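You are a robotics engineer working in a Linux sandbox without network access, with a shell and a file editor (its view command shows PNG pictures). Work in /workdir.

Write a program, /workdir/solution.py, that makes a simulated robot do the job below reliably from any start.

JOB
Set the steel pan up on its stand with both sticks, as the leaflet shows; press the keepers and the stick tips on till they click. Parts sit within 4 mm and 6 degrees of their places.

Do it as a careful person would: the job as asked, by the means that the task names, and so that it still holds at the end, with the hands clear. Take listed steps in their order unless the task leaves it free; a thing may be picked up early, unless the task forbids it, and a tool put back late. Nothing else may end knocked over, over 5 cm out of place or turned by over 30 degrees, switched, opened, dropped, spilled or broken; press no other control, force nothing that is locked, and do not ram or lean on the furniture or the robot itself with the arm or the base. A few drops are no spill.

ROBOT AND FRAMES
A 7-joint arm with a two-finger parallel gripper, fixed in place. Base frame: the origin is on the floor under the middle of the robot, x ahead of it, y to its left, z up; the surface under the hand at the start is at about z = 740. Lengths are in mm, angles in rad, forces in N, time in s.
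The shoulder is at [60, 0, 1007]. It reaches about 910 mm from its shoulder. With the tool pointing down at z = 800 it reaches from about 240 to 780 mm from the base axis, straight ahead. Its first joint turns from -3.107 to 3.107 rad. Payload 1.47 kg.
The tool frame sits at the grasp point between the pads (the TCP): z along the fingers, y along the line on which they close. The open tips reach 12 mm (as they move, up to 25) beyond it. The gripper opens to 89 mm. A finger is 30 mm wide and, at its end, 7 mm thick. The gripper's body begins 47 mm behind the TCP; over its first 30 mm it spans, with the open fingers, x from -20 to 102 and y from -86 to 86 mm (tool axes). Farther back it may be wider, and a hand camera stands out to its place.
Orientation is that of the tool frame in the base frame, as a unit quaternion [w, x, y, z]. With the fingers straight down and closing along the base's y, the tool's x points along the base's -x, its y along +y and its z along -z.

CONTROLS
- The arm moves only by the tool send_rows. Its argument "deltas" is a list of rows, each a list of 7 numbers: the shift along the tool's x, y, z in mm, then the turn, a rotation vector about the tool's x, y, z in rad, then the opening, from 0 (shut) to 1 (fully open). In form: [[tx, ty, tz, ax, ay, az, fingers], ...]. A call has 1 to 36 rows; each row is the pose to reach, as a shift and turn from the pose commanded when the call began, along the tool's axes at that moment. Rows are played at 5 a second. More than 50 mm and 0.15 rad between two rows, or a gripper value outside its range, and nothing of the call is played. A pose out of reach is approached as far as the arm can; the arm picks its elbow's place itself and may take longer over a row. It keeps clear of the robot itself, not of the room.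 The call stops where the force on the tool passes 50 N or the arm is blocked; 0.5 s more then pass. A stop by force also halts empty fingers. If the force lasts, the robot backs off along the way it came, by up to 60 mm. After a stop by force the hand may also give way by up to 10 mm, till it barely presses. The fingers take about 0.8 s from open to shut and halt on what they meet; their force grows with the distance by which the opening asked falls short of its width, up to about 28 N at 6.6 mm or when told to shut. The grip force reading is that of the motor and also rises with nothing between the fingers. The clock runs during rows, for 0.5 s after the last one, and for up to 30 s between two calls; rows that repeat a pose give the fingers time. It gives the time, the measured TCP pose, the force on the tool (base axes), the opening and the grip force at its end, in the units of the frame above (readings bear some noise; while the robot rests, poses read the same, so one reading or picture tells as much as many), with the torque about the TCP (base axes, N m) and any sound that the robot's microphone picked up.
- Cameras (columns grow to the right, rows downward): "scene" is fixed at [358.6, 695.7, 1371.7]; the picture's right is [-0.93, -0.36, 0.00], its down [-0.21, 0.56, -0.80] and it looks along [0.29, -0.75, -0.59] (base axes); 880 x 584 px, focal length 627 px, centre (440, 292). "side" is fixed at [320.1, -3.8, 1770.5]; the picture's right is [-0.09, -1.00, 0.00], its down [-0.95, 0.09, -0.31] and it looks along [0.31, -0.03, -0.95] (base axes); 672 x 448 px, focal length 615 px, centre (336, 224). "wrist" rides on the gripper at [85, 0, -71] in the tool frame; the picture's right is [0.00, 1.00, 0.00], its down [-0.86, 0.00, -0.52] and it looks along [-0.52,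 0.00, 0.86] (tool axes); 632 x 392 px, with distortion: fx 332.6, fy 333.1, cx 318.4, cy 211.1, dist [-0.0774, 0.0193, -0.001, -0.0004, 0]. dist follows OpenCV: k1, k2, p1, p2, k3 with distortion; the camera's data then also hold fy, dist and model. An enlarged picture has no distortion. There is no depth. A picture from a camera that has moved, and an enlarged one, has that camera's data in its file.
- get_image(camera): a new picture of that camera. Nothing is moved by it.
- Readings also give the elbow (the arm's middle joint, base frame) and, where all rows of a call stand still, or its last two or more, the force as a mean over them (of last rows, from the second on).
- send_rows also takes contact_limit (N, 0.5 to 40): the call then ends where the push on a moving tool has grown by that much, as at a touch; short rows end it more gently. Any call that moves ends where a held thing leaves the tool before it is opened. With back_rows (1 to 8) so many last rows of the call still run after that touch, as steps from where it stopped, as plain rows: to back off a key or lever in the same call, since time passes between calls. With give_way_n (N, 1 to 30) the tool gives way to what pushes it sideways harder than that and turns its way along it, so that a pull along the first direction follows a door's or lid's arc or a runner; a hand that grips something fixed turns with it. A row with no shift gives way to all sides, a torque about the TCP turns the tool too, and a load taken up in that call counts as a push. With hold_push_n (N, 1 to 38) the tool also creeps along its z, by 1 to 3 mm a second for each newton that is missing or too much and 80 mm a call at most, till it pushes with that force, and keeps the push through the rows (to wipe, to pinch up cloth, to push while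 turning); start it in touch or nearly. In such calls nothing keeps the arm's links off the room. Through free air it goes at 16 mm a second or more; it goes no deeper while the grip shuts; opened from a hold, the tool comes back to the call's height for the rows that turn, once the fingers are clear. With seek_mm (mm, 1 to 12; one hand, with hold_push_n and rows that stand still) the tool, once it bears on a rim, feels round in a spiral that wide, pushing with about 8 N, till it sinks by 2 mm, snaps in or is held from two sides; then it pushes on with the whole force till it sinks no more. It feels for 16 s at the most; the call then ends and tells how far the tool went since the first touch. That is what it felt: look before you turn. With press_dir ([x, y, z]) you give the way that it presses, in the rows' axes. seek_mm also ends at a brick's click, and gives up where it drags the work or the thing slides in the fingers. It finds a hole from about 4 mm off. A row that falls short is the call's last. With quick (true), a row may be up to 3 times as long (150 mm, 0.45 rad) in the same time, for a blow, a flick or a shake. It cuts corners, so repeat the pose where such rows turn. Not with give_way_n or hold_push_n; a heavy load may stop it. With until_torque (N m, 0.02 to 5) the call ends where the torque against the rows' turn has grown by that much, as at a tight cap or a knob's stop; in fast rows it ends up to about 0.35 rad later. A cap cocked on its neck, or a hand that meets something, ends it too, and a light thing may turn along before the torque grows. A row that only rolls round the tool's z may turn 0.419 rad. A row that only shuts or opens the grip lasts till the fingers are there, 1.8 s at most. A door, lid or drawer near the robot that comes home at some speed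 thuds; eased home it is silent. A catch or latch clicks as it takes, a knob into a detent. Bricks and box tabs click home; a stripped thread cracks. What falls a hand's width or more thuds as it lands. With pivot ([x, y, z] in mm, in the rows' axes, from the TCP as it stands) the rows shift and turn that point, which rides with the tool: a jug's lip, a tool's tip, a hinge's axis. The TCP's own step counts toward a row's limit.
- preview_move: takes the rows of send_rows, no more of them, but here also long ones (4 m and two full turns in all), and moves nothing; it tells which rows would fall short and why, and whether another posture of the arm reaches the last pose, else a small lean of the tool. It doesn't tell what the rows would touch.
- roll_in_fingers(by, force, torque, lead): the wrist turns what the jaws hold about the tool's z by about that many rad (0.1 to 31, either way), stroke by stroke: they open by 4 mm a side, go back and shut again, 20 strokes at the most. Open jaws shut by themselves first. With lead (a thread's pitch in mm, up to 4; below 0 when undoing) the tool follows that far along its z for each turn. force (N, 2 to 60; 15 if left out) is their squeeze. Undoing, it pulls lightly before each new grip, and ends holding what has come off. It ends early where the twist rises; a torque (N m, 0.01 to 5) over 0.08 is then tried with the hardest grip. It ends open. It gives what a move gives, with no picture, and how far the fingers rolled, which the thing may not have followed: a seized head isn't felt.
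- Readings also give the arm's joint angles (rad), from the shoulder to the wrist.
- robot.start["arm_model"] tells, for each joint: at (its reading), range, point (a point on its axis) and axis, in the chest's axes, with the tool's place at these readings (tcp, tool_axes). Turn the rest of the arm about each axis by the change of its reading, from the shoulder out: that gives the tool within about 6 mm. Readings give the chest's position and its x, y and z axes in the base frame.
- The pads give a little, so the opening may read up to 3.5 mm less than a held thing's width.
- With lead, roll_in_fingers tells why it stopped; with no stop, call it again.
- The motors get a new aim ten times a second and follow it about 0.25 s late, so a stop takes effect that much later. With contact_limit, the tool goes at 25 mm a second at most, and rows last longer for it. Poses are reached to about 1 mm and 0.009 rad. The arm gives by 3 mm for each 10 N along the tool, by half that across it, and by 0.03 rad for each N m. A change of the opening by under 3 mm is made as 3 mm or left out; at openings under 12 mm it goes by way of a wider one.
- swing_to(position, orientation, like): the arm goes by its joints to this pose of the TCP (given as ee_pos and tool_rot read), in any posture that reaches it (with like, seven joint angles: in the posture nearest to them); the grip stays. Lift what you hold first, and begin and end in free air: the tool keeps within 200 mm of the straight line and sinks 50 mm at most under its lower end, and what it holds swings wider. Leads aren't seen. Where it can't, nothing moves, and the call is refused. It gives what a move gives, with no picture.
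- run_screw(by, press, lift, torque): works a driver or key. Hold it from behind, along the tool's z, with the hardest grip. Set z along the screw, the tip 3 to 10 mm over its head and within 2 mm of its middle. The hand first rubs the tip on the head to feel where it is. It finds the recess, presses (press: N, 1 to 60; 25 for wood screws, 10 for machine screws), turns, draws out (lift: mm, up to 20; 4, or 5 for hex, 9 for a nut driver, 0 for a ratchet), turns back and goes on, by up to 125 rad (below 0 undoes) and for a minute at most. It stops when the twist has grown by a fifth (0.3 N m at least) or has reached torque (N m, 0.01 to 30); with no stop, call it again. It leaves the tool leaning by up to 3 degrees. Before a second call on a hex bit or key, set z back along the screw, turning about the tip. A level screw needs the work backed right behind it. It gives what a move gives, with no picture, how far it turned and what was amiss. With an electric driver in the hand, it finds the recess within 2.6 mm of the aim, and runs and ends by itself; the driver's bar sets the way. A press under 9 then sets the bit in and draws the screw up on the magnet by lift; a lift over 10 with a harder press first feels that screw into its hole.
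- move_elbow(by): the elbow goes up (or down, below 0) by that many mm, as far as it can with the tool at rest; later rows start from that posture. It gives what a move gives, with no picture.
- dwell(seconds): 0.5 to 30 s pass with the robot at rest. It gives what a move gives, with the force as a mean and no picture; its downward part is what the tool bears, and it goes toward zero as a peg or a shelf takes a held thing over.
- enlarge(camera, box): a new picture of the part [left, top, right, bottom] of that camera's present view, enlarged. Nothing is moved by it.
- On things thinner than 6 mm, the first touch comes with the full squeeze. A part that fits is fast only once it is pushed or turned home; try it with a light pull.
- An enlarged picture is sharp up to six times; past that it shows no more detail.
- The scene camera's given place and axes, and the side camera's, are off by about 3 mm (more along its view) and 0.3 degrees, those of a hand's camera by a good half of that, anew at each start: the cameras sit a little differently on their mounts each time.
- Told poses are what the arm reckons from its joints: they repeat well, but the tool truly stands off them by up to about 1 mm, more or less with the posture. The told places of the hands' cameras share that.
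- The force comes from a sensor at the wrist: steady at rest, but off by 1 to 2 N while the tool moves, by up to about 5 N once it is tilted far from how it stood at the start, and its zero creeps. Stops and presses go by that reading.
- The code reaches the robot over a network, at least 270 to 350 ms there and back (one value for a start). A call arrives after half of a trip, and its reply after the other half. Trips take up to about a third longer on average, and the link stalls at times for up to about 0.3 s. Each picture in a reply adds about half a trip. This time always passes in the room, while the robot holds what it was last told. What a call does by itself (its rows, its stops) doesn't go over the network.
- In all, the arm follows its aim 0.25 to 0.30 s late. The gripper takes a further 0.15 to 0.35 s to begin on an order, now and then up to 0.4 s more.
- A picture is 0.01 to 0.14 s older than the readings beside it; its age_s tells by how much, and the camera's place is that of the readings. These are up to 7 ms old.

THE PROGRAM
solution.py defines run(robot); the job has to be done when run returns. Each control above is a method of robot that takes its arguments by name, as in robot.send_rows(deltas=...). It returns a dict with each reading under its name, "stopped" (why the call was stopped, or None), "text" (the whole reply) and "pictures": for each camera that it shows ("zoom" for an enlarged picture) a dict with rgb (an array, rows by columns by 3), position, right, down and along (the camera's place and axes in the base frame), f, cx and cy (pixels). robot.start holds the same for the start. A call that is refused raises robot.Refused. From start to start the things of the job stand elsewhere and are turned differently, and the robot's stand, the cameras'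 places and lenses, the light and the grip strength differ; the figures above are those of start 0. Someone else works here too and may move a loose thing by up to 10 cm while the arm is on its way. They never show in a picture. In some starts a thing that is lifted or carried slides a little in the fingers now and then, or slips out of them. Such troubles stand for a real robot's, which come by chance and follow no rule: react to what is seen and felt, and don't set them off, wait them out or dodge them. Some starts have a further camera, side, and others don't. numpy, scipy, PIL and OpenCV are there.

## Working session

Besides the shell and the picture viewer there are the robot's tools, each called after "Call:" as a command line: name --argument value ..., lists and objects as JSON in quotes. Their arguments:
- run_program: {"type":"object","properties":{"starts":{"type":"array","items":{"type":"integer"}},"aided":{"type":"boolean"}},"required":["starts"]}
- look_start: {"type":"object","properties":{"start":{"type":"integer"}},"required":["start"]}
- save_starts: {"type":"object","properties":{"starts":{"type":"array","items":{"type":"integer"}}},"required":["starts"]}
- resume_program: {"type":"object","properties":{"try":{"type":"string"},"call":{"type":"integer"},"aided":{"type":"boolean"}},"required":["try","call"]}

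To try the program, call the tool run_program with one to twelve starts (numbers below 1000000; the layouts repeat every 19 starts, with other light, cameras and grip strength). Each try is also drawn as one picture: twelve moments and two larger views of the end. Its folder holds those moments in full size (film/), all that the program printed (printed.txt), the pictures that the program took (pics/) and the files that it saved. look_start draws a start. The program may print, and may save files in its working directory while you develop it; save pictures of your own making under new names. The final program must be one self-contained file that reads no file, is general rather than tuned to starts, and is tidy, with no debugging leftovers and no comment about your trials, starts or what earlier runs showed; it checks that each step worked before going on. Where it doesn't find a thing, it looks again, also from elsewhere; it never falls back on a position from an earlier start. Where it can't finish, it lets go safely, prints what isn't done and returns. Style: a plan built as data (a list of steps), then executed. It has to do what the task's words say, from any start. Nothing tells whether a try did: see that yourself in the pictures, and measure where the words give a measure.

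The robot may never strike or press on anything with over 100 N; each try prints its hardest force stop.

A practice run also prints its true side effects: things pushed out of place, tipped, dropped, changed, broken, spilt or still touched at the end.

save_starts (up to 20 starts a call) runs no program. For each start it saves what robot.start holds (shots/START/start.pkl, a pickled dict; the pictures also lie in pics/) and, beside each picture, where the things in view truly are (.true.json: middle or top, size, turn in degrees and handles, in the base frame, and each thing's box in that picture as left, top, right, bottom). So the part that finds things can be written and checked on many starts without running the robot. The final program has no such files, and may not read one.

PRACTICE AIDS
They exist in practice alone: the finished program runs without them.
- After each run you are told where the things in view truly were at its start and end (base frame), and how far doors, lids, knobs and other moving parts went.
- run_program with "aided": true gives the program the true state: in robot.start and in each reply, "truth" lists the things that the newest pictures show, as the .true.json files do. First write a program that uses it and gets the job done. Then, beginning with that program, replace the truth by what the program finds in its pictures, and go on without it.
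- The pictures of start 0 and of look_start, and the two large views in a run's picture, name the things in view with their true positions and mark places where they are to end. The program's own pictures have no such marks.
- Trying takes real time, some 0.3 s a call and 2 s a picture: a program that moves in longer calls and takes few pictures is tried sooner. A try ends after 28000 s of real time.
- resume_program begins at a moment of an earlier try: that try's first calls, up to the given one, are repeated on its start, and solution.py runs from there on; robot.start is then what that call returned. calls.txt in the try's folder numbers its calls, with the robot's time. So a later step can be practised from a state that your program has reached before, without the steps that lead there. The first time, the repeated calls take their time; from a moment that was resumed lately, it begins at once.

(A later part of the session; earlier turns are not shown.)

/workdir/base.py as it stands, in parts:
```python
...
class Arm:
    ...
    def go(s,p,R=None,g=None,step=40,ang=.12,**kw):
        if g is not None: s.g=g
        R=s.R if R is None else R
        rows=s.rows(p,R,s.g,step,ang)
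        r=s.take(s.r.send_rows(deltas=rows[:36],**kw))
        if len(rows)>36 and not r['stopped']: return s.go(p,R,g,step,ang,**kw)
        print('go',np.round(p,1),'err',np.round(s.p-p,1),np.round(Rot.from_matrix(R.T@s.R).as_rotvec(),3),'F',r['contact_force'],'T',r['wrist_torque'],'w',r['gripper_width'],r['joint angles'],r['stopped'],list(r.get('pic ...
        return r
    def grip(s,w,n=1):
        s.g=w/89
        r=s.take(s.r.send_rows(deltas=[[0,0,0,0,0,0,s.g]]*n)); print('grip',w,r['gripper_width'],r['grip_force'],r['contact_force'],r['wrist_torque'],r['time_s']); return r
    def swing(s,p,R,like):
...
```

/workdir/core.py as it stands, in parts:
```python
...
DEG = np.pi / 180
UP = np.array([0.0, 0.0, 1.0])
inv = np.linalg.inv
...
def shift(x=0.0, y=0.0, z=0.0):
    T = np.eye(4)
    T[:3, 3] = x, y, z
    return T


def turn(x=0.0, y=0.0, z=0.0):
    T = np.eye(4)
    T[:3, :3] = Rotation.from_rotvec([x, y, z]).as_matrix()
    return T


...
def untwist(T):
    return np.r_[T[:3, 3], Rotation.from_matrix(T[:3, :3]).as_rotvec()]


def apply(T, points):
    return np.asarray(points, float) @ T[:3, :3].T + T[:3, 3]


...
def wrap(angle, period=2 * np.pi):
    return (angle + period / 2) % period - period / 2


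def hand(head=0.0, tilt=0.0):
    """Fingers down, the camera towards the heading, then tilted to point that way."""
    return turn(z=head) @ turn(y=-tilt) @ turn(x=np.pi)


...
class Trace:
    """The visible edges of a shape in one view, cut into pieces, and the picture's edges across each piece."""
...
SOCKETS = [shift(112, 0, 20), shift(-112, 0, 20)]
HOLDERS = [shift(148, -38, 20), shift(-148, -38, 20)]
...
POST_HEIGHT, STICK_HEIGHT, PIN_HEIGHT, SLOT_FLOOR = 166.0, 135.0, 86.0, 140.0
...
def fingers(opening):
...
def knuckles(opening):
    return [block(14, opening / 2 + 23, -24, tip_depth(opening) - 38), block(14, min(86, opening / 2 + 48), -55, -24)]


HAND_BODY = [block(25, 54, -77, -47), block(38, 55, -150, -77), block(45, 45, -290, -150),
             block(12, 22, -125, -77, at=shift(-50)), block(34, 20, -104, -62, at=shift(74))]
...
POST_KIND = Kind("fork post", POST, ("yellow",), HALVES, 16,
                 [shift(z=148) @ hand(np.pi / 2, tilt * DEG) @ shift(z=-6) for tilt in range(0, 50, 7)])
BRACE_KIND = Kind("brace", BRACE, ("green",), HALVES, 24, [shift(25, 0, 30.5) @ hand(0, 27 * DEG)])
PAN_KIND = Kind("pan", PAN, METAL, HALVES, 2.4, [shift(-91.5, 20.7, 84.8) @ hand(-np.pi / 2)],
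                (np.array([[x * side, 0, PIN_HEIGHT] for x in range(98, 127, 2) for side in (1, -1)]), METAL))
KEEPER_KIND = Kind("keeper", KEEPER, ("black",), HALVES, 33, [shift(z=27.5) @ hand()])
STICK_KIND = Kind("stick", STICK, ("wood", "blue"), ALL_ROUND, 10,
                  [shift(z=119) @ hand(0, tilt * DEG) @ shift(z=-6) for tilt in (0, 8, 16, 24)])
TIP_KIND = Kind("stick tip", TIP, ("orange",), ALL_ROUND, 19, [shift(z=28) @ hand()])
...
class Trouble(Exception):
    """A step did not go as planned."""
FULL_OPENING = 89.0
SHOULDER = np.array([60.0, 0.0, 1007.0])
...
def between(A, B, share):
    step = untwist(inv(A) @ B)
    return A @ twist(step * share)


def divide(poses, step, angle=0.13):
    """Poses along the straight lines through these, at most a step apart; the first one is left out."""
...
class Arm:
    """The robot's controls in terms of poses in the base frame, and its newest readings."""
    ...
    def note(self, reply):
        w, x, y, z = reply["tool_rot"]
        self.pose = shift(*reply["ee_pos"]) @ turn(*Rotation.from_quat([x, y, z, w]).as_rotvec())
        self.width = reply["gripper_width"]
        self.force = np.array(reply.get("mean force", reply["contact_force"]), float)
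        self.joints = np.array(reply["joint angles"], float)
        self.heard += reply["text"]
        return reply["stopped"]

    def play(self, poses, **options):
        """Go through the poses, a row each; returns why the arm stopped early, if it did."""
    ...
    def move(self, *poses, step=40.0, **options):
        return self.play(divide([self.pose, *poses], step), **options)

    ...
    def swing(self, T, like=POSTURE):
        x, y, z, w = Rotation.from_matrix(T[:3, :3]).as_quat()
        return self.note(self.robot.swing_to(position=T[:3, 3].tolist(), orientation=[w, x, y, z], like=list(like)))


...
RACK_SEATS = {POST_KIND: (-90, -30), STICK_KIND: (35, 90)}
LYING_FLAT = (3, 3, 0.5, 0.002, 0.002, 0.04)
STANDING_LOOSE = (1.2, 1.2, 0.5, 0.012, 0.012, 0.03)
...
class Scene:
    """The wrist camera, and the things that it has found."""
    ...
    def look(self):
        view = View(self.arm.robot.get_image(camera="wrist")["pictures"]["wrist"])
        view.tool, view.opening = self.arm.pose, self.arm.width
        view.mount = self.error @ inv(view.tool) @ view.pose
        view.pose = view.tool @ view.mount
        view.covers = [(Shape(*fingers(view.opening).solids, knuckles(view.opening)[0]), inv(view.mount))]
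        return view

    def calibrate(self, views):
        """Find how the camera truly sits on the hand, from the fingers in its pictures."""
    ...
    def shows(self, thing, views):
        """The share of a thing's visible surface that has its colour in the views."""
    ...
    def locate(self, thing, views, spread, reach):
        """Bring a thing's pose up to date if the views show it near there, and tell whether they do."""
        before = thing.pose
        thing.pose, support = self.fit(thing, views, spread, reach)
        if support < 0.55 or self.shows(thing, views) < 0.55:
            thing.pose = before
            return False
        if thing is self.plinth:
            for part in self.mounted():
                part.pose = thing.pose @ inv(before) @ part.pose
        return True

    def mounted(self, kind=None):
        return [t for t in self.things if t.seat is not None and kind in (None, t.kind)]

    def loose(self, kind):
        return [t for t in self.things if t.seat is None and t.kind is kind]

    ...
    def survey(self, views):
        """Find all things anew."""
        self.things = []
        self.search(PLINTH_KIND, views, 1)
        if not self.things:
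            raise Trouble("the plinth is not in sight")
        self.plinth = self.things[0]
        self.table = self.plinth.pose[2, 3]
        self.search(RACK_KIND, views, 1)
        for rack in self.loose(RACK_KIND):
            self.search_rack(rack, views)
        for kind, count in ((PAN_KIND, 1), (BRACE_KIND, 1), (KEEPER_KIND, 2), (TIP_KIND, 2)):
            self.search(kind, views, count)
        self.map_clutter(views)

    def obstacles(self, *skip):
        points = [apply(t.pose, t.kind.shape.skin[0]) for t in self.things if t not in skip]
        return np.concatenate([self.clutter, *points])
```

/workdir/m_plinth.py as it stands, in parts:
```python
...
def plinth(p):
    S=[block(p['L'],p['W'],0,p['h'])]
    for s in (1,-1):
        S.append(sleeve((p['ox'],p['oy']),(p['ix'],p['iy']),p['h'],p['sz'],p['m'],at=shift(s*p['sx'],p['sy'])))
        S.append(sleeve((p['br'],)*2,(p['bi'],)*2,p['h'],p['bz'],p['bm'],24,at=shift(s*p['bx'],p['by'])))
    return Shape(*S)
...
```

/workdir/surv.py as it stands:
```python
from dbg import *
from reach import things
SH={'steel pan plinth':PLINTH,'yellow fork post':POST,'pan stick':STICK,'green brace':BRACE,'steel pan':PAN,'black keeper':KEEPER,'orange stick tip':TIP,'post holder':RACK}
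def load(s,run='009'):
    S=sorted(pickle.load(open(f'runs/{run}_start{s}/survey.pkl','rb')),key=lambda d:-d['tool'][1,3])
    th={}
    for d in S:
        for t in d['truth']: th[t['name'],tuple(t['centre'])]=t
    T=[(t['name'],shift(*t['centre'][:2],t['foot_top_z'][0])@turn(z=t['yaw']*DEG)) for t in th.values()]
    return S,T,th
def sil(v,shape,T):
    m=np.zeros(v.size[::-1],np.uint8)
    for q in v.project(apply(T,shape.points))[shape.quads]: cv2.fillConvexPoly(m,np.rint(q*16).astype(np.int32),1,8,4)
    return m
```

```bash
cd /workdir && python3 - <<'E'
s=open('src/50_scene.py').read()
s=s.replace("self.shows(thing, views) < 0.55","self.shows(thing, views) < 0.45")
s=s.replace('''        self.table = self.plinth.pose[2, 3]
''','''        if abs(self.plinth.pose[2, 3] - self.table) > 4:
            self.table = self.plinth.pose[2, 3]
        self.plinth.pose[2, 3] = self.table
''')
open('src/50_scene.py','w').write(s)
E
cat > src/60_paths.py <<'E'


# ---------------------------------------------------------------- keeping clear and within reach

def wrist_of(T):
    """Where the forearm ends for this pose of the tool."""
    axis = T[:3, 2]
    point = T[:3, 3] - 247 * axis
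    out = point - SHOULDER - (point - SHOULDER) @ axis * axis
    return point - 76 * out / np.linalg.norm(out)


def overreach(T):
    return max(0.0, np.linalg.norm(wrist_of(T) - SHOULDER) - 643)


def bearing(T):
    return np.arctan2(*(wrist_of(T) - SHOULDER)[1::-1])


def roll_of(T):
    """How far the hand is rolled from having its camera on the far side."""
    return wrap(np.arctan2(T[0, 1], -T[1, 1]) - bearing(T))


def pulled_in(T, by):
    return shift(-by * np.cos(bearing(T)), -by * np.sin(bearing(T))) @ T


def unwound(A, B):
    """Poses from A to B along which the hand rolls the way that its last joint can."""
    head, goal = roll_of(A) + bearing(A), roll_of(B) + bearing(B)
    first, last = turn(z=-head) @ shift(*-A[:3, 3]) @ A, turn(z=-goal) @ shift(*-B[:3, 3]) @ B
    return [shift(*(A[:3, 3] + (B[:3, 3] - A[:3, 3]) * s)) @ turn(z=head + (goal - head) * s) @ between(first, last, s)
            for s in np.linspace(0, 1, 2 + int(abs(goal - head)))[1:]]


class Room:
    """Tells how clear of the things around it the hand is, with a load (shape, pose in the tool) if it has one."""

    def __init__(self, points, table, opening, load=None):
        self.points, self.table = points, table
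        boxes = [(s.at, s) for s in (*fingers(opening).solids, *knuckles(opening), *HAND_BODY)]
        boxes += [(load[1] @ s.at, s) for s in load[0].solids] if load else []
        self.frames = np.array([inv(T @ shift(*(s.low + s.high) / 2)) for T, s in boxes])
        self.halves = np.array([(s.high - s.low) / 2 for _, s in boxes])
        self.bulk = np.concatenate([s.points for s in (*knuckles(opening), *HAND_BODY)])
        corners = np.concatenate([apply(T @ inv(s.at), s.points) for T, s in boxes])
        self.low, self.high = corners.min(0) - 30, corners.max(0) + 30

    def gap(self, T):
        """The least distance to anything, up to 30 mm; below 0 where they would meet."""
        local = apply(inv(T), self.points)
        local = local[((local > self.low) & (local < self.high)).all(1)]
        beyond = np.abs(self.frames[:, :3, :3] @ local.T + self.frames[:, :3, 3:]) - self.halves[..., None]
        gaps = np.linalg.norm(np.maximum(beyond, 0), axis=1) + np.minimum(beyond.max(1), 0)
        wrist = wrist_of(T)
        forearm = SHOULDER + 120 * UP - wrist
        high = self.points[self.points[:, 2] > wrist[2] - 130] - wrist
        along = np.clip(high @ forearm / (forearm @ forearm), 0, 1)
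        return min(gaps.min(initial=30), np.linalg.norm(high - along[:, None] * forearm, axis=1).min(initial=82) - 52,
                   apply(T, self.bulk)[:, 2].min() - self.table)

    def strain(self, T):
        """How bad a pose is to work in: from 100 on it can't be used."""
        gap, roll = self.gap(T), abs(roll_of(T))
        return (0.2 * max(0, 14 - gap) ** 2 + 100 * (gap < 0.5) + 25 * overreach(T)
                + 2 * roll + 400 * max(0, roll - 2.5))

    def route(self, A, B, toll=0.0):
        """The shortest way from A to B that keeps clear; toll is the cost of a mm of height."""
        ways, top = [], max(A[2, 3], B[2, 3])
        for height in [-np.inf, *(top + np.array([0, 20, 45, 70, 100, 135, 175, 220]))]:
            for pulls in ((0, 0), (70, 0), (0, 70), (140, 0), (0, 140), (140, 140)):
                over = [shift(z=max(0, height - T[2, 3])) @ pulled_in(T, by) for T, by in zip((A, B), pulls)]
                way = [A, over[0], *unwound(*over), B]
                length = np.linalg.norm(np.diff([T[:3, 3] for T in way], axis=0), axis=1).sum()
                ways.append((length + toll * max(0, height - top), way))
        ends = [(T[:3, 3], self.gap(T) - 1.5, overreach(T) + 1) for T in (A, B)]
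        best, chosen = 2500.0, None
        for cost, way in sorted(ways, key=lambda w: w[0]):
            for T in divide(way, 18, 0.15):
                if cost >= best:
                    break
                wanted = min(25, *[gap + 0.15 * np.linalg.norm(T[:3, 3] - at) for at, gap, _ in ends])
                gap = self.gap(T)
                cost += 0.3 * max(0, wanted - gap) ** 2 + 2500 * (gap < min(wanted, 3))
                cost += 100 * max(0, overreach(T) - max(over for _, _, over in ends))
            if cost < best:
                best, chosen = cost, way
        if chosen is None:
            raise Trouble("there is no clear way")
        return [T for before, T in zip(chosen, chosen[1:]) if not np.allclose(before, T)] or [B]
E
cat > src/70_job.py <<'E'


# ---------------------------------------------------------------- the job

@dataclass
class Step:
    """One part to be let down into, over or onto its place."""
    name: str
    kind: Kind
    seat: np.ndarray             # where it ends, on the plinth
    depth: float                 # how far it goes in
    hosts: tuple = ()            # the seats of the parts whose tops it goes on
    push: float = 8.0
    clicks: bool = False


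SIDES = ("right", "left")
PLAN = [
    *[Step(f"{side} fork post", POST_KIND, T, 32) for side, T in zip(SIDES, SOCKETS)],
    Step("brace", BRACE_KIND, shift(z=52), 134, tuple(SOCKETS)),
    Step("pan", PAN_KIND, shift(z=20 + SLOT_FLOOR + 3.5 - PIN_HEIGHT), 26, tuple(SOCKETS), push=3),
    *[Step(f"{side} keeper", KEEPER_KIND, T @ shift(z=POST_HEIGHT - 14), 14, (T,), 36, True) for side, T in zip(SIDES, SOCKETS)],
    *[Step(f"{side} stick", STICK_KIND, T, 30) for side, T in zip(SIDES, HOLDERS)],
    *[Step(f"{side} stick tip", TIP_KIND, T @ shift(z=STICK_HEIGHT - 14), 14, (T,), 36, True) for side, T in zip(SIDES, HOLDERS)],
]
HOVER, LIFT, SLACK = 10.0, 38.0, 18.0
SURVEY = [shift(570, y, 1080) @ hand(0, 28 * DEG) for y in (-280, 0, 280)]


class Worker:
    def __init__(self, robot):
        self.arm = Arm(robot)
        self.scene = Scene(self.arm)
        self.part = None         # the thing in the hand
        self.hold = None         # its pose in the tool frame

    def room(self, opening, *skip):
        load = (self.part.kind.shape, self.hold) if self.part else None
        return Room(self.scene.obstacles(self.part, *skip), self.scene.table, opening, load)

    def go(self, *poses, **options):
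        stopped = self.arm.move(*poses, **options)
        if stopped:
            raise Trouble(stopped)

    def travel(self, goal, opening=None):
        room = self.room(max(self.arm.width, opening or 0))
        self.arm.opening = self.arm.opening if opening is None else opening
        self.go(*room.route(self.arm.pose, goal, 1.0 if self.part else 0.0), step=25 if self.part else 40)

    def begin(self):
        arm, scene = self.arm, self.scene
        poses = SURVEY if arm.pose[1, 3] < 0 else SURVEY[::-1]
        arm.swing(pulled_in(poses[0], 80))
        views = [scene.look()]
        arm.grip(25)
        scene.calibrate([*views, scene.look()])
        arm.opening = FULL_OPENING
        views = []
        for pose in poses:
            self.go(pose)
            views.append(scene.look())
        scene.survey(views)

    def choose(self, step):
        """The part, the grip on it and its turn at the seat that leave the hand most room at both ends."""
        scene, kind = self.scene, step.kind
        home, options = scene.plinth.pose @ step.seat, []
        hosts = self.hosts(step) if kind is PAN_KIND else []
        there = self.room(kind.width + 8, *hosts)
        ends = [[sum(there.strain(shift(z=up) @ home @ T @ grip) for up in (0, step.depth + HOVER)) for T in kind.turns]
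                for grip in kind.grips]
        for part in scene.loose(kind):
            here = self.room(kind.width + SLACK, part)
            for number, (grip, costs) in enumerate(zip(kind.grips, ends)):
                for T in kind.turns:
                    tool = part.pose @ T @ grip
                    cost = here.strain(tool) + here.strain(shift(z=LIFT) @ tool) + min(costs) + 4 * number
                    cost += np.linalg.norm(part.pose[:3, 3] - home[:3, 3]) / 20
                    options.append((cost, part, T, grip, kind.turns[int(np.argmin(costs))]))
        if not options:
            raise Trouble(f"no {kind.name} is in sight")
        cost, part, T, grip, end_turn = min(options, key=lambda option: option[0])
        part.pose = part.pose @ T
        return part, grip, end_turn

    def hosts(self, step):
        return [t for seat in step.hosts for t in self.scene.mounted() if np.allclose(t.seat[:3, 3], seat[:3, 3])]

    def pick(self, part, grip):
        arm, scene, kind = self.arm, self.scene, part.kind
        standing = kind in RACK_SEATS
        near = 48 if standing or kind is PAN_KIND else 28
        self.travel(part.pose @ grip @ shift(z=-near - 45), kind.width + SLACK)
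        for back, reach in ((near, 8), (0, 4)):
            if not scene.locate(part, [scene.look()], STANDING_LOOSE if standing else LYING_FLAT, reach):
                raise Trouble(f"the {kind.name} is not where it was")
            if back:
                self.go(part.pose @ grip @ shift(z=-back), step=15)
        self.go(part.pose @ grip @ shift(z=2 - near), part.pose @ grip, step=3, contact_limit=4)
        before = arm.pose
        arm.grip(0)
        if abs(arm.width - kind.width + 0.5) > 2:
            raise Trouble(f"the fingers closed to {arm.width} mm on the {kind.name}")
        self.part, self.hold = part, inv(grip)
        self.go(shift(z=LIFT) @ arm.pose, step=6)

    def sight(self, step):
        """Look at the held part and its place together; returns its poses at the mouth and at home."""
        scene, part = self.scene, self.part
        view = scene.look()
        part.pose = view.tool @ self.hold
        axes = np.abs(self.hold[:3, :3].T)
        spread = np.r_[axes @ [2.5, 0.6, 2.5], axes @ [0.012, 0.04, 0.012]]
        if not scene.locate(part, [view], spread, 8):
            raise Trouble(f"the {part.kind.name} doesn't show in the hand")
        self.hold = inv(view.tool) @ part.pose
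        if not scene.locate(scene.plinth, [view], (1.5, 1.5, 0.5, 0.002, 0.002, 0.008), 5):
            raise Trouble("the plinth is not where it was")
        drifts = []
        for host in self.hosts(step):
            scene.locate(host, [view], (0.4, 0.4, 0.5, 0.008, 0.008, 0.015), 4)
            top = [0, 0, host.kind.shape.points[:, 2].max()]
            drifts.append(apply(inv(scene.plinth.pose) @ host.pose, top) - apply(host.seat, top))
        drift = np.mean(drifts, 0) if drifts else np.zeros(3)
        skew = (drifts[0][1] - drifts[-1][1]) / 224 if drifts else 0.0
        mouth = scene.plinth.pose @ shift(*drift[:2], step.depth) @ step.seat @ turn(z=skew)
        return mouth, scene.plinth.pose @ step.seat

    def insert(self, step, end_turn):
        arm = self.arm
        self.travel(shift(z=step.depth + HOVER + 8) @ self.scene.plinth.pose @ step.seat @ end_turn @ inv(self.hold))
        for _ in range(4):
            mouth, home = [T @ end_turn @ inv(self.hold) for T in self.sight(step)]
            goal = shift(z=HOVER) @ mouth
            miss = apply(goal @ self.hold, self.part.kind.shape.points) - apply(arm.pose @ self.hold, self.part.kind.shape.points)
            if np.abs(miss[:, :2]).max() < 0.8 and np.abs(miss[:, 2]).max() < 3:
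                break
            self.go(shift(z=6) @ goal, goal, step=3)
        down = shift(*(mouth[:3, 3] - goal[:3, 3]))
        stopped = arm.move(shift(z=-HOVER - 6) @ arm.pose, step=1.5, contact_limit=10)
        stopped = stopped or arm.move(shift(z=4) @ home, step=4, contact_limit=10)
        stopped = stopped or arm.move(shift(z=-5) @ home, step=1, contact_limit=min(step.push, 8))
        if step.clicks:
            arm.heard = ""
            arm.play([arm.pose] * 15, hold_push_n=step.push)

    def release(self, step):
        arm, scene, part = self.arm, self.scene, self.part
        arm.grip(step.kind.width + 6)
        part.pose, self.part = arm.pose @ self.hold, None
        self.go(arm.pose @ shift(z=-60), step=8, contact_limit=8)
        part.seat = step.seat
        scene.locate(part, [scene.look()], (1, 1, 2, 0.012, 0.012, 0.02), 6)

    def perform(self, step):
        part, grip, end_turn = self.choose(step)
        self.pick(part, grip)
        self.insert(step, end_turn)
        self.release(step)


def run(robot):
    worker = Worker(robot)
    worker.begin()
    for step in PLAN:
        worker.perform(step)
E
cat > dev.py <<'E'


# ======== development hooks (not part of the final program)
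import pickle, time, os
np.set_printoptions(precision=2, suppress=True, linewidth=220)
_L = open('log.txt', 'w')
def log(*a): print(*a, file=_L, flush=True)
_S = dict(n=0, calls=0, pic=None, w=None)
def _wrap(cls, name, fn):
    old = getattr(cls, name); setattr(cls, name, lambda *a, **k: fn(old, *a, **k))
def _note(old, s, r):
    o = old(s, r)
    known = ('time_s', 'ee_pos', 'tool_rot', 'contact_force', 'wrist_torque', 'gripper_width', 'grip_force', 'joint angles', 'elbow', 'chest', 'mean force', 'stopped in')
    extra = [l for l in r['text'].split('\n') if l and not l.startswith(known)]
    log('  mv %.0fs' % r['time_s'], r['ee_pos'], 'F', r['contact_force'], 'w', r['gripper_width'], 'j', np.round(r['joint angles'], 1).tolist(), (o or '')[:70], extra or '')
    return o
_wrap(Arm, 'note', _note)
def _look(old, s):
    v = old(s); _S['n'] += 1; v.n = _S['n']; return v
_wrap(Scene, 'look', _look)
def _overlay(view, things):
    im = np.clip(view.rgb[..., ::-1] * 1.3, 0, 255).astype(np.uint8)
    im = getattr(view, 'im', cv2.resize(im, None, fx=2, fy=2, interpolation=cv2.INTER_CUBIC)); view.im = im
    for shape, T, others in things:
        t = Trace(view, shape, T, 1, others)
        for p, a, w, pk, pl in zip(t.at, t.across, t.weight, t.peaks, t.places):
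            d = np.array([-a[1], a[0]]) * w * 2.5; ok = (pk * (abs(pl) < 1.5)).max() > 0.3
            P = lambda q: tuple(int(v) for v in np.rint(((q + .5) * 2 - .5) * 16))
            cv2.line(im, P(p - d), P(p + d), (0, 255, 0) if ok else (255, 0, 255), 1, cv2.LINE_AA, 4)
    cv2.putText(im, str(view.n), (8, 30), 0, 1, (255, 255, 255), 2)
    cv2.imwrite('o%03d.jpg' % view.n, im, [1, 80])
def _fit(old, s, thing, views, *a, **k):
    p, sup = old(s, thing, views, *a, **k); d = untwist(inv(thing.pose) @ p); _S['fit'] = (d, sup); _S['col'] = -1
    for v in views: _overlay(v, [(thing.kind.shape, inv(v.pose) @ p, [(o.kind.shape, inv(v.pose) @ o.pose) for o in s.things if o is not thing])])
    return p, sup
_wrap(Scene, 'fit', _fit)
def _shows(old, *a, **k): _S['col'] = r = old(*a, **k); return r
_wrap(Scene, 'shows', _shows)
def _locate(old, s, thing, views, *a, **k):
    r = old(s, thing, views, *a, **k); d, sup = _S['fit']
    if len(views) < 3: log('  see', [v.n for v in views], thing.kind.name, 'OK' if r else 'NO', d[:3].round(1), (d[3:] / DEG).round(1), 'sup %.2f col %.2f' % (sup, _S['col']), 'at', thing.pose[:3, 3].round(1))
    return r
_wrap(Scene, 'locate', _locate)
def _say(name):
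    def f(old, s, *a, **k):
        log(name.upper(), *[getattr(x, 'name', '') for x in a], 'cpu %.0f' % time.process_time())
        try: return old(s, *a, **k)
        except Trouble as t: log('  TROUBLE in', name, t); raise
    return f
for _n in ('perform', 'pick', 'insert', 'release', 'recover', 'press', 'check', 'look_around', 'lay_down'):
    if hasattr(Worker, _n): _wrap(Worker, _n, _say(_n))
def _choose(old, s, step):
    r = old(s, step); T = r[0].pose @ r[1]
    log('  chose at', T[:3, 3].round(), 'roll %.0f tilt %.0f over %.1f' % (roll_of(T) / DEG, np.arccos(-T[2, 2].clip(-1, 1)) / DEG, overreach(T))); return r
_wrap(Worker, 'choose', _choose)
def _route(old, s, A, B, *a):
    r = old(s, A, B, *a); log('  route', [T[:3, 3].round().astype(int).tolist() for T in r], 'gap %.0f' % min(s.gap(T) for T in divide([A, *r], 18))); return r
_wrap(Room, 'route', _route)
E
cat > build.sh <<'E'
cd /workdir; cat src/*.py > core.py
if [ "$1" = final ]; then cp core.py solution.py; else cat core.py dev.py $1 > solution.py; fi
(cd /tmp && python3 -c "import sys; sys.path.insert(0,'/workdir'); sys.dont_write_bytecode=True; import solution")
E
bash build.sh; cat > t_plan.py <<'E'
from t_det import *
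for s in map(int,sys.argv[1:]):
    sc,views,T=scene(s); w=Worker.__new__(Worker); w.scene=sc; w.part=None; at=SURVEY[2]; out=[]; t0=time.time()
    for st in PLAN:
        part,grip,et=w.choose(st); G=part.pose@grip; k=st.kind
        r1=w.room(k.width+SLACK); g0=w.room(k.width+SLACK,part).gap(G)
        try: a=r1.route(at,G@shift(z=-80))
        except Trouble: a=None
        w.part,w.hold=part,inv(grip); H=sc.plinth.pose@st.seat@et@grip; r=w.room(k.width)
        try: b=r.route(shift(z=LIFT)@G,shift(z=st.depth+18)@H,1.); hb='%d'%(max(x[2,3] for x in b)-H[2,3]-st.depth-18)
        except Trouble: hb='NONE'
        w.part=None; g1=w.room(k.width+6,part).gap(H); part.pose=H@inv(grip); part.seat=st.seat; at=H@shift(z=-60)
        out.append('%s r%.0f/%.0f t%.0f o%.0f g%.0f/%.0f h%s%s'%(k.name[-4:],roll_of(G)/DEG,roll_of(H)/DEG,np.arccos(-G[2,2].clip(-1,1))/DEG,overreach(G),g0,g1,hb,'' if a else ' NOWAY'))
    print(s,'%.0fs'%(time.time()-t0),' | '.join(out))
E
python3 t_plan.py 20 23 24 25 26 29
```

```text
20 3s post r-41/26 t14 o0 g11/30 h0 | post r-46/-1 t21 o0 g30/30 h0 | race r97/-88 t27 o0 g26/11 h20 | pan r-39/22 t0 o0 g30/-3 h99 | eper r-81/-67 t0 o0 g22/6 h0 | eper r52/89 t0 o0 g30/6 h0 | tick r0/62 t8 o0 g16/15 h100 | tick r-4/-38 t8 o0 g30/15 h0 |  tip r5/43 t0 o0 g16/8 h0 |  tip r-1/-50 t0 o0 g30/8 h0
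23 3s post r-38/7 t21 o0 g11/30 h0 | post r-45/-23 t35 o0 g30/30 h0 | race r94/94 t27 o0 g30/11 h0 | pan r-62/4 t0 o0 g30/-3 h99 | eper r50/-84 t0 o0 g30/6 h0 | eper r58/72 t0 o0 g30/6 h0 | tick r3/44 t8 o0 g16/15 h100 | tick r-1/-57 t8 o0 g30/15 h0 |  tip r-2/26 t0 o0 g17/8 h45 |  tip r-52/-68 t0 o0 g16/8 h0
24 3s post r-24/21 t7 o0 g11/30 h0 | post r-29/-3 t14 o0 g30/30 h0 | race r-95/-90 t27 o0 g26/11 h0 | pan r-53/19 t0 o0 g30/-3 h100 | eper r68/-70 t0 o0 g30/6 h0 | eper r34/87 t0 o0 g30/6 h0 | tick r2/58 t8 o0 g13/15 h99 | tick r-3/-40 t8 o0 g30/15 h0 |  tip r-51/40 t0 o0 g13/8 h0 |  tip r136/-52 t0 o0 g3/8 h0
25 3s post r-33/30 t14 o0 g11/30 h0 | post r-40/6 t28 o0 g30/30 h0 | race r-90/-83 t27 o0 g30/11 h0 | pan r-25/26 t0 o0 g30/-3 h100 | eper r85/-63 t0 o0 g16/6 h0 | eper r33/-86 t0 o0 g30/6 h0 | tick r8/65 t8 o0 g16/15 h100 | tick r3/-32 t8 o0 g30/15 h0 |  tip r38/47 t0 o0 g16/8 h0 |  tip r2/-44 t0 o0 g30/8 h0
26 3s post r-53/9 t21 o0 g11/30 h20 | post r-60/-20 t42 o0 g30/30 h0 | race r-95/95 t27 o0 g19/11 h0 | pan r-71/6 t0 o0 g30/-3 h100 | eper r74/-83 t0 o0 g30/6 h0 | eper r82/75 t0 o0 g30/6 h0 | tick r4/45 t8 o0 g22/15 h0 | tick r1/-53 t8 o0 g30/15 h0 |  tip r1/27 t0 o0 g30/8 h0 |  tip r124/-65 t0 o0 g8/8 h0
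29 3s post r-18/17 t7 o0 g11/30 h20 | post r-23/-6 t14 o0 g30/30 h0 | race r94/-93 t27 o0 g30/11 h0 | pan r-50/15 t0 o0 g30/-3 h100 | eper r41/-73 t0 o0 g16/6 h0 | eper r69/85 t0 o0 g30/6 h0 | tick r-8/54 t8 o0 g14/15 h0 | tick r3/-42 t8 o0 g30/15 h0 |  tip r35/36 t0 o0 g21/8 h0 |  tip r3/-55 t0 o0 g30/8 h0
```

Call:
run_program --starts '[0]'

```text
start 0: the program crashed; ended at 366 s after 167 calls; force stops 0; side effects: pan tip1 is still touched; picture: runs/010_start0/film.png
truly, at the start (base frame, mm): steel pan plinth middle [608.0, -43.0, 766.0], turned -83.0 degrees; yellow fork post middle [710.0, 351.0, 835.0], turned -85.0 degrees; pan stick middle [721.0, 226.0, 819.0], turned -85.0 degrees; yellow fork post middle [715.0, 291.0, 835.0], turned -85.0 degrees; pan stick middle [726.0, 171.0, 819.0], turned -85.0 degrees; green brace middle [760.0, -108.0, 746.0], turned -108.0 degrees; steel pan middle [685.0, -354.0, 791.0], turned 0.0 degrees; black keeper middle [510.0, 307.0, 748.0], turned -71.0 degrees; orange stick tip middle [645.0, 238.0, 750.0], turned -106.0 degrees; black keeper middle [641.0, 357.0, 748.0], turned -77.0 degrees; orange stick tip middle [591.0, 231.0, 750.0], turned -78.0 degrees
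truly, at the end (base frame, mm): steel pan plinth middle [608.0, -43.0, 766.0], turned -83.0 degrees; yellow fork post middle [594.0, 68.0, 843.0], turned -83.0 degrees; pan stick middle [551.0, 99.0, 827.0], turned -112.0 degrees; yellow fork post middle [622.0, -154.0, 843.0], turned -83.0 degrees; pan stick middle [589.0, -194.0, 827.0], turned -68.0 degrees; green brace middle [608.0, -43.0, 798.0], turned 97.0 degrees; steel pan middle [608.0, -42.0, 869.0], turned 97.0 degrees; black keeper middle [622.0, -154.0, 923.0], turned 98.0 degrees; orange stick tip middle [645.0, 238.0, 750.0], turned -106.0 degrees; black keeper middle [594.0, 68.0, 923.0], turned 97.0 degrees; orange stick tip middle [591.0, 231.0, 751.0], turned -78.0 degrees; post holder middle [718.0, 261.0, 758.0], turned -85.0 degrees
Traceback (most recent call last):
  File "solution.py", line 928, in run
    worker.perform(step)
    ~~~~~~~~~~~~~~^^^^^^
  File "solution.py", line 938, in <lambda>
    old = getattr(cls, name); setattr(cls, name, lambda *a, **k: fn(old, *a, **k))
                                                                 ~~^^^^^^^^^^^^^^
  File "solution.py", line 975, in f
    try: return old(s, *a, **k)
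                ~~~^^^^^^^^^^^^
  File "solution.py", line 919, in perform
    self.pick(part, grip)
    ~~~~~~~~~^^^^^^^^^^^^
  File "solution.py", line 938, in <lambda>
    old = getattr(cls, name); setattr(cls, name, lambda *a, **k: fn(old, *a, **k))
                                                                 ~~^^^^^^^^^^^^^^
  File "solution.py", line 975, in f
    try: return old(s, *a, **k)
                ~~~^^^^^^^^^^^^
  File "solution.py", line 865, in pick
    raise Trouble(f"the fingers closed to {arm.width} mm on the {kind.name}")
<run_path>.Trouble: the fingers closed to 13.4 mm on the stick tip
```

```bash
cd /workdir; cut -c1-190 runs/010_start0/log.txt | head -75
```

```text
  mv 0s [421.5, -328.1, 1050.5] F [0.0, 0.0, 0.0] w 89.0 j [-0.7, 0.0, -0.1, 1.8, 0.0, 1.3, 2.4]  
  mv 4s [505.3, -233.3, 1079.8] F [0.0, -0.2, 0.1] w 89.0 j [0.1, -0.3, -0.6, 2.1, 0.1, 0.8, -0.6]  
  mv 7s [505.3, -233.4, 1080.0] F [-0.1, -0.2, 0.1] w 25.0 j [0.1, -0.3, -0.6, 2.1, 0.1, 0.8, -0.6]  ["joints allow a turn about the tool's z of: [3.84, -3.316]"]
  mv 9s [570.1, -278.9, 1079.8] F [0.1, -0.4, -0.5] w 89.0 j [0.1, 0.1, -0.7, 1.8, 0.4, 0.9, -0.8]  ["joints allow a turn about the tool's z of: [3.84, -2.269]"]
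  mv 12s [570.4, -0.6, 1079.3] F [0.0, -0.3, 0.0] w 89.0 j [0.2, -0.3, -0.2, 2.2, -0.1, 0.7, 0.1]  ["joints allow a turn about the tool's z of: [3.142, -3.84]"]
  mv 15s [569.8, 280.1, 1080.6] F [-0.5, -0.1, 0.5] w 89.0 j [0.4, 0.0, 0.2, 1.8, -0.4, 0.9, 0.8]  ["joints allow a turn about the tool's z of: [2.269, -3.665]"]
PERFORM right fork post cpu 5
  chose at [716. 292. 906.] roll -19 tilt 7 over 0.0
PICK   cpu 5
  route [[704, 291, 998]] gap 30
  mv 23s [704.3, 291.0, 998.5] F [-0.1, 0.0, 0.1] w 34.6 j [0.4, 0.9, 0.2, 0.6, -0.2, 1.5, 0.4]  ["joints allow a turn about the tool's z of: [2.793, -3.491]"]
  see [6] fork post OK [-0.  -0.3 -0. ] [-0.2  0.  -0.2] sup 0.91 col 0.93 at [716.9 291.7 751.9]
  mv 26s [710.1, 291.6, 952.7] F [-0.2, -0.2, 0.2] w 34.6 j [0.4, 0.9, 0.2, 0.8, -0.2, 1.3, 0.4]  ["joints allow a turn about the tool's z of: [2.793, -3.665]"]
  see [7] fork post OK [-0.  -0.1 -0.1] [0.1 0.1 0.1] sup 0.83 col 0.91 at [716.7 291.7 751.9]
  mv 31s [715.1, 291.5, 905.8] F [-0.1, 0.0, 0.3] w 34.6 j [0.4, 0.9, 0.2, 0.9, -0.2, 1.2, 0.4]  ["joints allow a turn about the tool's z of: [2.793, -3.665]"]
  mv 33s [715.1, 291.3, 905.9] F [-0.2, -0.1, 0.4] w 16.0 j [0.4, 0.9, 0.2, 0.9, -0.2, 1.2, 0.4]  ["joints allow a turn about the tool's z of: [2.793, -3.665]"]
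  mv 35s [715.0, 291.7, 943.6] F [-0.3, 0.0, -0.2] w 16.0 j [0.4, 0.9, 0.2, 0.8, -0.2, 1.4, 0.4]  ["joints allow a turn about the tool's z of: [2.793, -3.491]"]
INSERT right fork post  cpu 5
  route [[651, 262, 964], [624, -153, 964]] gap 18
  mv 40s [623.4, -153.2, 965.3] F [-0.2, 0.6, -0.5] w 16.0 j [-0.3, 0.3, -0.0, 1.7, 0.1, 1.0, -0.4]  ["joints allow a turn about the tool's z of: [3.665, -2.793]"]
  see [8] fork post OK [ 0.2  1.3 -1.1] [0.6 0.1 0.1] sup 0.85 col 0.94 at [ 626.8 -153.6  810.3]
  see [8] plinth OK [-0.3 -0.5 -0.6] [ 0. -0.  0.] sup 0.92 col 0.91 at [609.8 -41.9 739.4]
  mv 43s [623.7, -153.1, 957.2] F [0.0, 0.3, -0.2] w 16.0 j [-0.3, 0.3, -0.0, 1.7, 0.1, 1.0, -0.4]  ["joints allow a turn about the tool's z of: [3.665, -2.793]"]
  see [9] fork post OK [-0.1 -0.1 -1. ] [0.1 0.  0.1] sup 0.85 col 0.96 at [ 623.5 -153.6  801.1]
  see [9] plinth OK [ 0.2 -0.3 -0.2] [ 0.  -0.   0.1] sup 0.88 col 0.90 at [609.6 -42.2 739.2]
  mv 46s [624.2, -153.0, 941.1] F [-0.2, 0.1, -0.6] w 16.0 j [-0.3, 0.3, -0.0, 1.7, 0.1, 1.0, -0.4]  ["joints allow a turn about the tool's z of: [3.665, -2.793]"]
  mv 48s [623.8, -152.3, 919.1] F [-0.2, 0.4, -0.2] w 16.0 j [-0.3, 0.3, -0.0, 1.8, 0.1, 0.9, -0.4]  ["joints allow a turn about the tool's z of: [3.665, -2.793]"]
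  mv 51s [623.1, -152.6, 914.1] F [-1.7, 0.2, 4.5] w 16.0 j [-0.3, 0.3, -0.0, 1.8, 0.1, 0.9, -0.4]  ["joints allow a turn about the tool's z of: [3.665, -2.793]"]
RELEASE right fork post cpu 5
  mv 53s [622.9, -152.5, 914.1] F [0.3, 0.1, -0.2] w 22.1 j [-0.3, 0.3, -0.0, 1.8, 0.1, 0.9, -0.4]  ["joints allow a turn about the tool's z of: [3.665, -2.793]"]
  mv 57s [616.1, -154.0, 970.7] F [-0.2, 0.4, -0.4] w 22.1 j [-0.3, 0.3, -0.0, 1.7, 0.1, 1.1, -0.4]  ["joints allow a turn about the tool's z of: [3.665, -2.618]"]
  see [10] fork post OK [ 0.1 -0.   0.6] [-0.1 -0.1 -0.3] sup 0.93 col 0.93 at [ 623.6 -152.5  758.7]
PERFORM left fork post cpu 6
  chose at [709. 352. 906.] roll -25 tilt 14 over 0.0
PICK   cpu 6
  route [[687, 349, 996]] gap 21
  mv 61s [689.3, 348.5, 993.9] F [-0.2, 0.4, 0.4] w 33.9 j [0.5, 0.8, 0.2, 0.9, -0.2, 1.2, 0.5]  ["joints allow a turn about the tool's z of: [2.618, -3.665]"]
  see [11] fork post OK [-0.  -0.1  0. ] [ 0.  -0.1 -0.4] sup 0.88 col 0.96 at [711.5 351.8 752. ]
  mv 63s [698.2, 351.2, 952.2] F [-0.2, 0.3, 0.1] w 33.9 j [0.5, 0.8, 0.1, 1.0, -0.2, 1.1, 0.5]  ["joints allow a turn about the tool's z of: [2.793, -3.84]"]
  see [12] fork post OK [ 0.2 -0.6 -0. ] [-0.2  0.1 -0.1] sup 0.90 col 0.94 at [710.9 351.6 752. ]
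  mv 68s [708.5, 351.4, 905.8] F [-0.3, 0.0, -0.1] w 33.9 j [0.5, 0.9, 0.1, 1.0, -0.2, 1.1, 0.5]  ["joints allow a turn about the tool's z of: [2.793, -3.84]"]
  mv 70s [708.4, 351.4, 906.0] F [-0.4, 0.1, -0.1] w 16.0 j [0.5, 0.9, 0.1, 1.0, -0.2, 1.1, 0.5]  ["joints allow a turn about the tool's z of: [2.793, -3.84]"]
  mv 72s [708.7, 351.3, 943.1] F [0.0, 0.3, -0.9] w 16.0 j [0.5, 0.9, 0.1, 0.9, -0.2, 1.2, 0.5]  ["joints allow a turn about the tool's z of: [2.793, -3.665]"]
INSERT left fork post  cpu 6
  route [[593, 69, 963]] gap 17
  mv 76s [593.5, 69.3, 964.5] F [-0.2, -0.2, -0.8] w 16.0 j [0.0, 0.1, 0.1, 2.1, -0.0, 0.8, 0.0]  ["joints allow a turn about the tool's z of: [2.967, -2.967]"]
  see [13] fork post OK [ 0.1  1.2 -0.8] [ 0.4 -0.2 -0. ] sup 0.87 col 0.97 at [596.6  69.3 809.9]
  see [13] plinth OK [-0.3  0.3 -0.2] [ 0.   0.  -0.2] sup 0.95 col 0.89 at [609.8 -41.8 739.1]
  mv 78s [593.3, 69.5, 955.1] F [0.0, 0.2, -0.8] w 16.0 j [0.0, 0.1, 0.1, 2.1, -0.0, 0.8, 0.0]  ["joints allow a turn about the tool's z of: [2.967, -2.967]"]
  see [14] fork post OK [ 0.1  0.3 -0.4] [ 0.1 -0.  -0. ] sup 0.90 col 0.97 at [595.4  68.9 800.1]
  see [14] plinth OK [ 0.  -0.1 -0. ] [ 0. -0.  0.] sup 0.92 col 0.89 at [609.8 -41.8 739. ]
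  mv 82s [593.7, 69.1, 939.9] F [0.0, 0.2, -0.3] w 16.0 j [0.0, 0.1, 0.1, 2.1, -0.0, 0.7, 0.0]  ["joints allow a turn about the tool's z of: [2.967, -2.967]"]
  mv 84s [593.3, 69.1, 917.9] F [-0.6, 0.2, -0.5] w 16.0 j [0.0, 0.1, 0.1, 2.1, -0.0, 0.7, 0.0]  ["joints allow a turn about the tool's z of: [2.967, -3.142]"]
  mv 86s [593.6, 68.6, 914.1] F [-0.5, -0.3, 0.9] w 16.0 j [0.0, 0.1, 0.1, 2.1, -0.0, 0.7, 0.0] stopped in row 9: the force on the tool changed by as much as was aske ["joints allow a turn a
RELEASE left fork post cpu 6
  mv 88s [593.6, 68.6, 914.1] F [-0.2, -0.3, 0.4] w 22.1 j [0.0, 0.1, 0.1, 2.1, -0.0, 0.7, 0.0]  ["joints allow a turn about the tool's z of: [3.142, -3.142]"]
  mv 91s [579.6, 66.2, 972.8] F [-0.1, -0.3, -0.1] w 22.1 j [0.0, 0.0, 0.1, 2.1, 0.0, 0.8, -0.0]  ["joints allow a turn about the tool's z of: [2.967, -2.967]"]
  see [15] fork post OK [-0.2 -0.4 -0.6] [ 0.1 -0.1  0.1] sup 0.94 col 0.95 at [595.2  69.6 758.5]
PERFORM brace cpu 6
  chose at [770. -83. 771.] roll 88 tilt 27 over 0.0
PICK   cpu 6
  route [[637, -13, 973], [694, -93, 973], [760, -115, 836]] gap 23
  mv 97s [760.1, -114.4, 837.1] F [-0.2, 0.5, -0.3] w 41.9 j [-0.4, 1.0, 0.1, 0.9, 0.4, 1.2, -1.7]  ["joints allow a turn about the tool's z of: [4.887, -1.396]"]
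  see [16] brace OK [ 0.7  1.5 -0.1] [ 0.  -0.   0.2] sup 0.97 col 0.99 at [ 761.2 -106.1  739.9]
  mv 100s [765.3, -93.9, 792.6] F [-0.3, 0.4, -0.5] w 41.9 j [-0.3, 1.1, 0.1, 0.9, 0.4, 1.1, -1.7]  ["joints allow a turn about the tool's z of: [4.887, -1.571]"]
  see [17] brace OK [-0.5 -0.2  0. ] [-0. -0. -0.] sup 0.97 col 0.98 at [ 761.2 -106.7  740. ]
  mv 104s [768.5, -83.1, 770.3] F [0.1, 0.3, -0.5] w 41.9 j [-0.3, 1.1, 0.1, 0.9, 0.4, 1.1, -1.7]  ["joints allow a turn about the tool's z of: [4.887, -1.571]"]
  mv 106s [768.2, -83.4, 771.1] F [-0.2, 0.5, -0.4] w 24.0 j [-0.3, 1.1, 0.1, 0.9, 0.4, 1.1, -1.7]  ["joints allow a turn about the tool's z of: [4.887, -1.571]"]
  mv 108s [767.8, -83.1, 808.2] F [-0.2, -0.2, -1.4] w 24.0 j [-0.3, 1.1, 0.1, 0.9, 0.4, 1.2, -1.7]  ["joints allow a turn about the tool's z of: [4.887, -1.571]"]
INSERT brace  cpu 7
  route [[700, -64, 974], [671, -65, 974], [642, -66, 974], [613, -67, 974]] gap 18
  mv 115s [613.2, -67.3, 973.8] F [0.0, -0.5, -0.3] w 24.0 j [0.4, 0.3, -0.3, 1.8, -0.4, 1.1, 1.7]  ["joints allow a turn about the tool's z of: [1.396, -4.712]"]
  see [18] brace OK [ 0.1  0.4 -1.7] [-0.3 -1.  -0. ] sup 0.99 col 0.97 at [610.5 -42.5 941.6]
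  see [18] plinth OK [ 0.5 -1.4 -0. ] [ 0.  0. -0.] sup 0.97 col 0.83 at [608.5 -42.5 739. ]
  see [18] fork post OK [0.1 0.1 0.1] [-0.4  0.2 -0.1] sup 1.00 col 0.81 at [ 622.2 -152.9  758.4]
```

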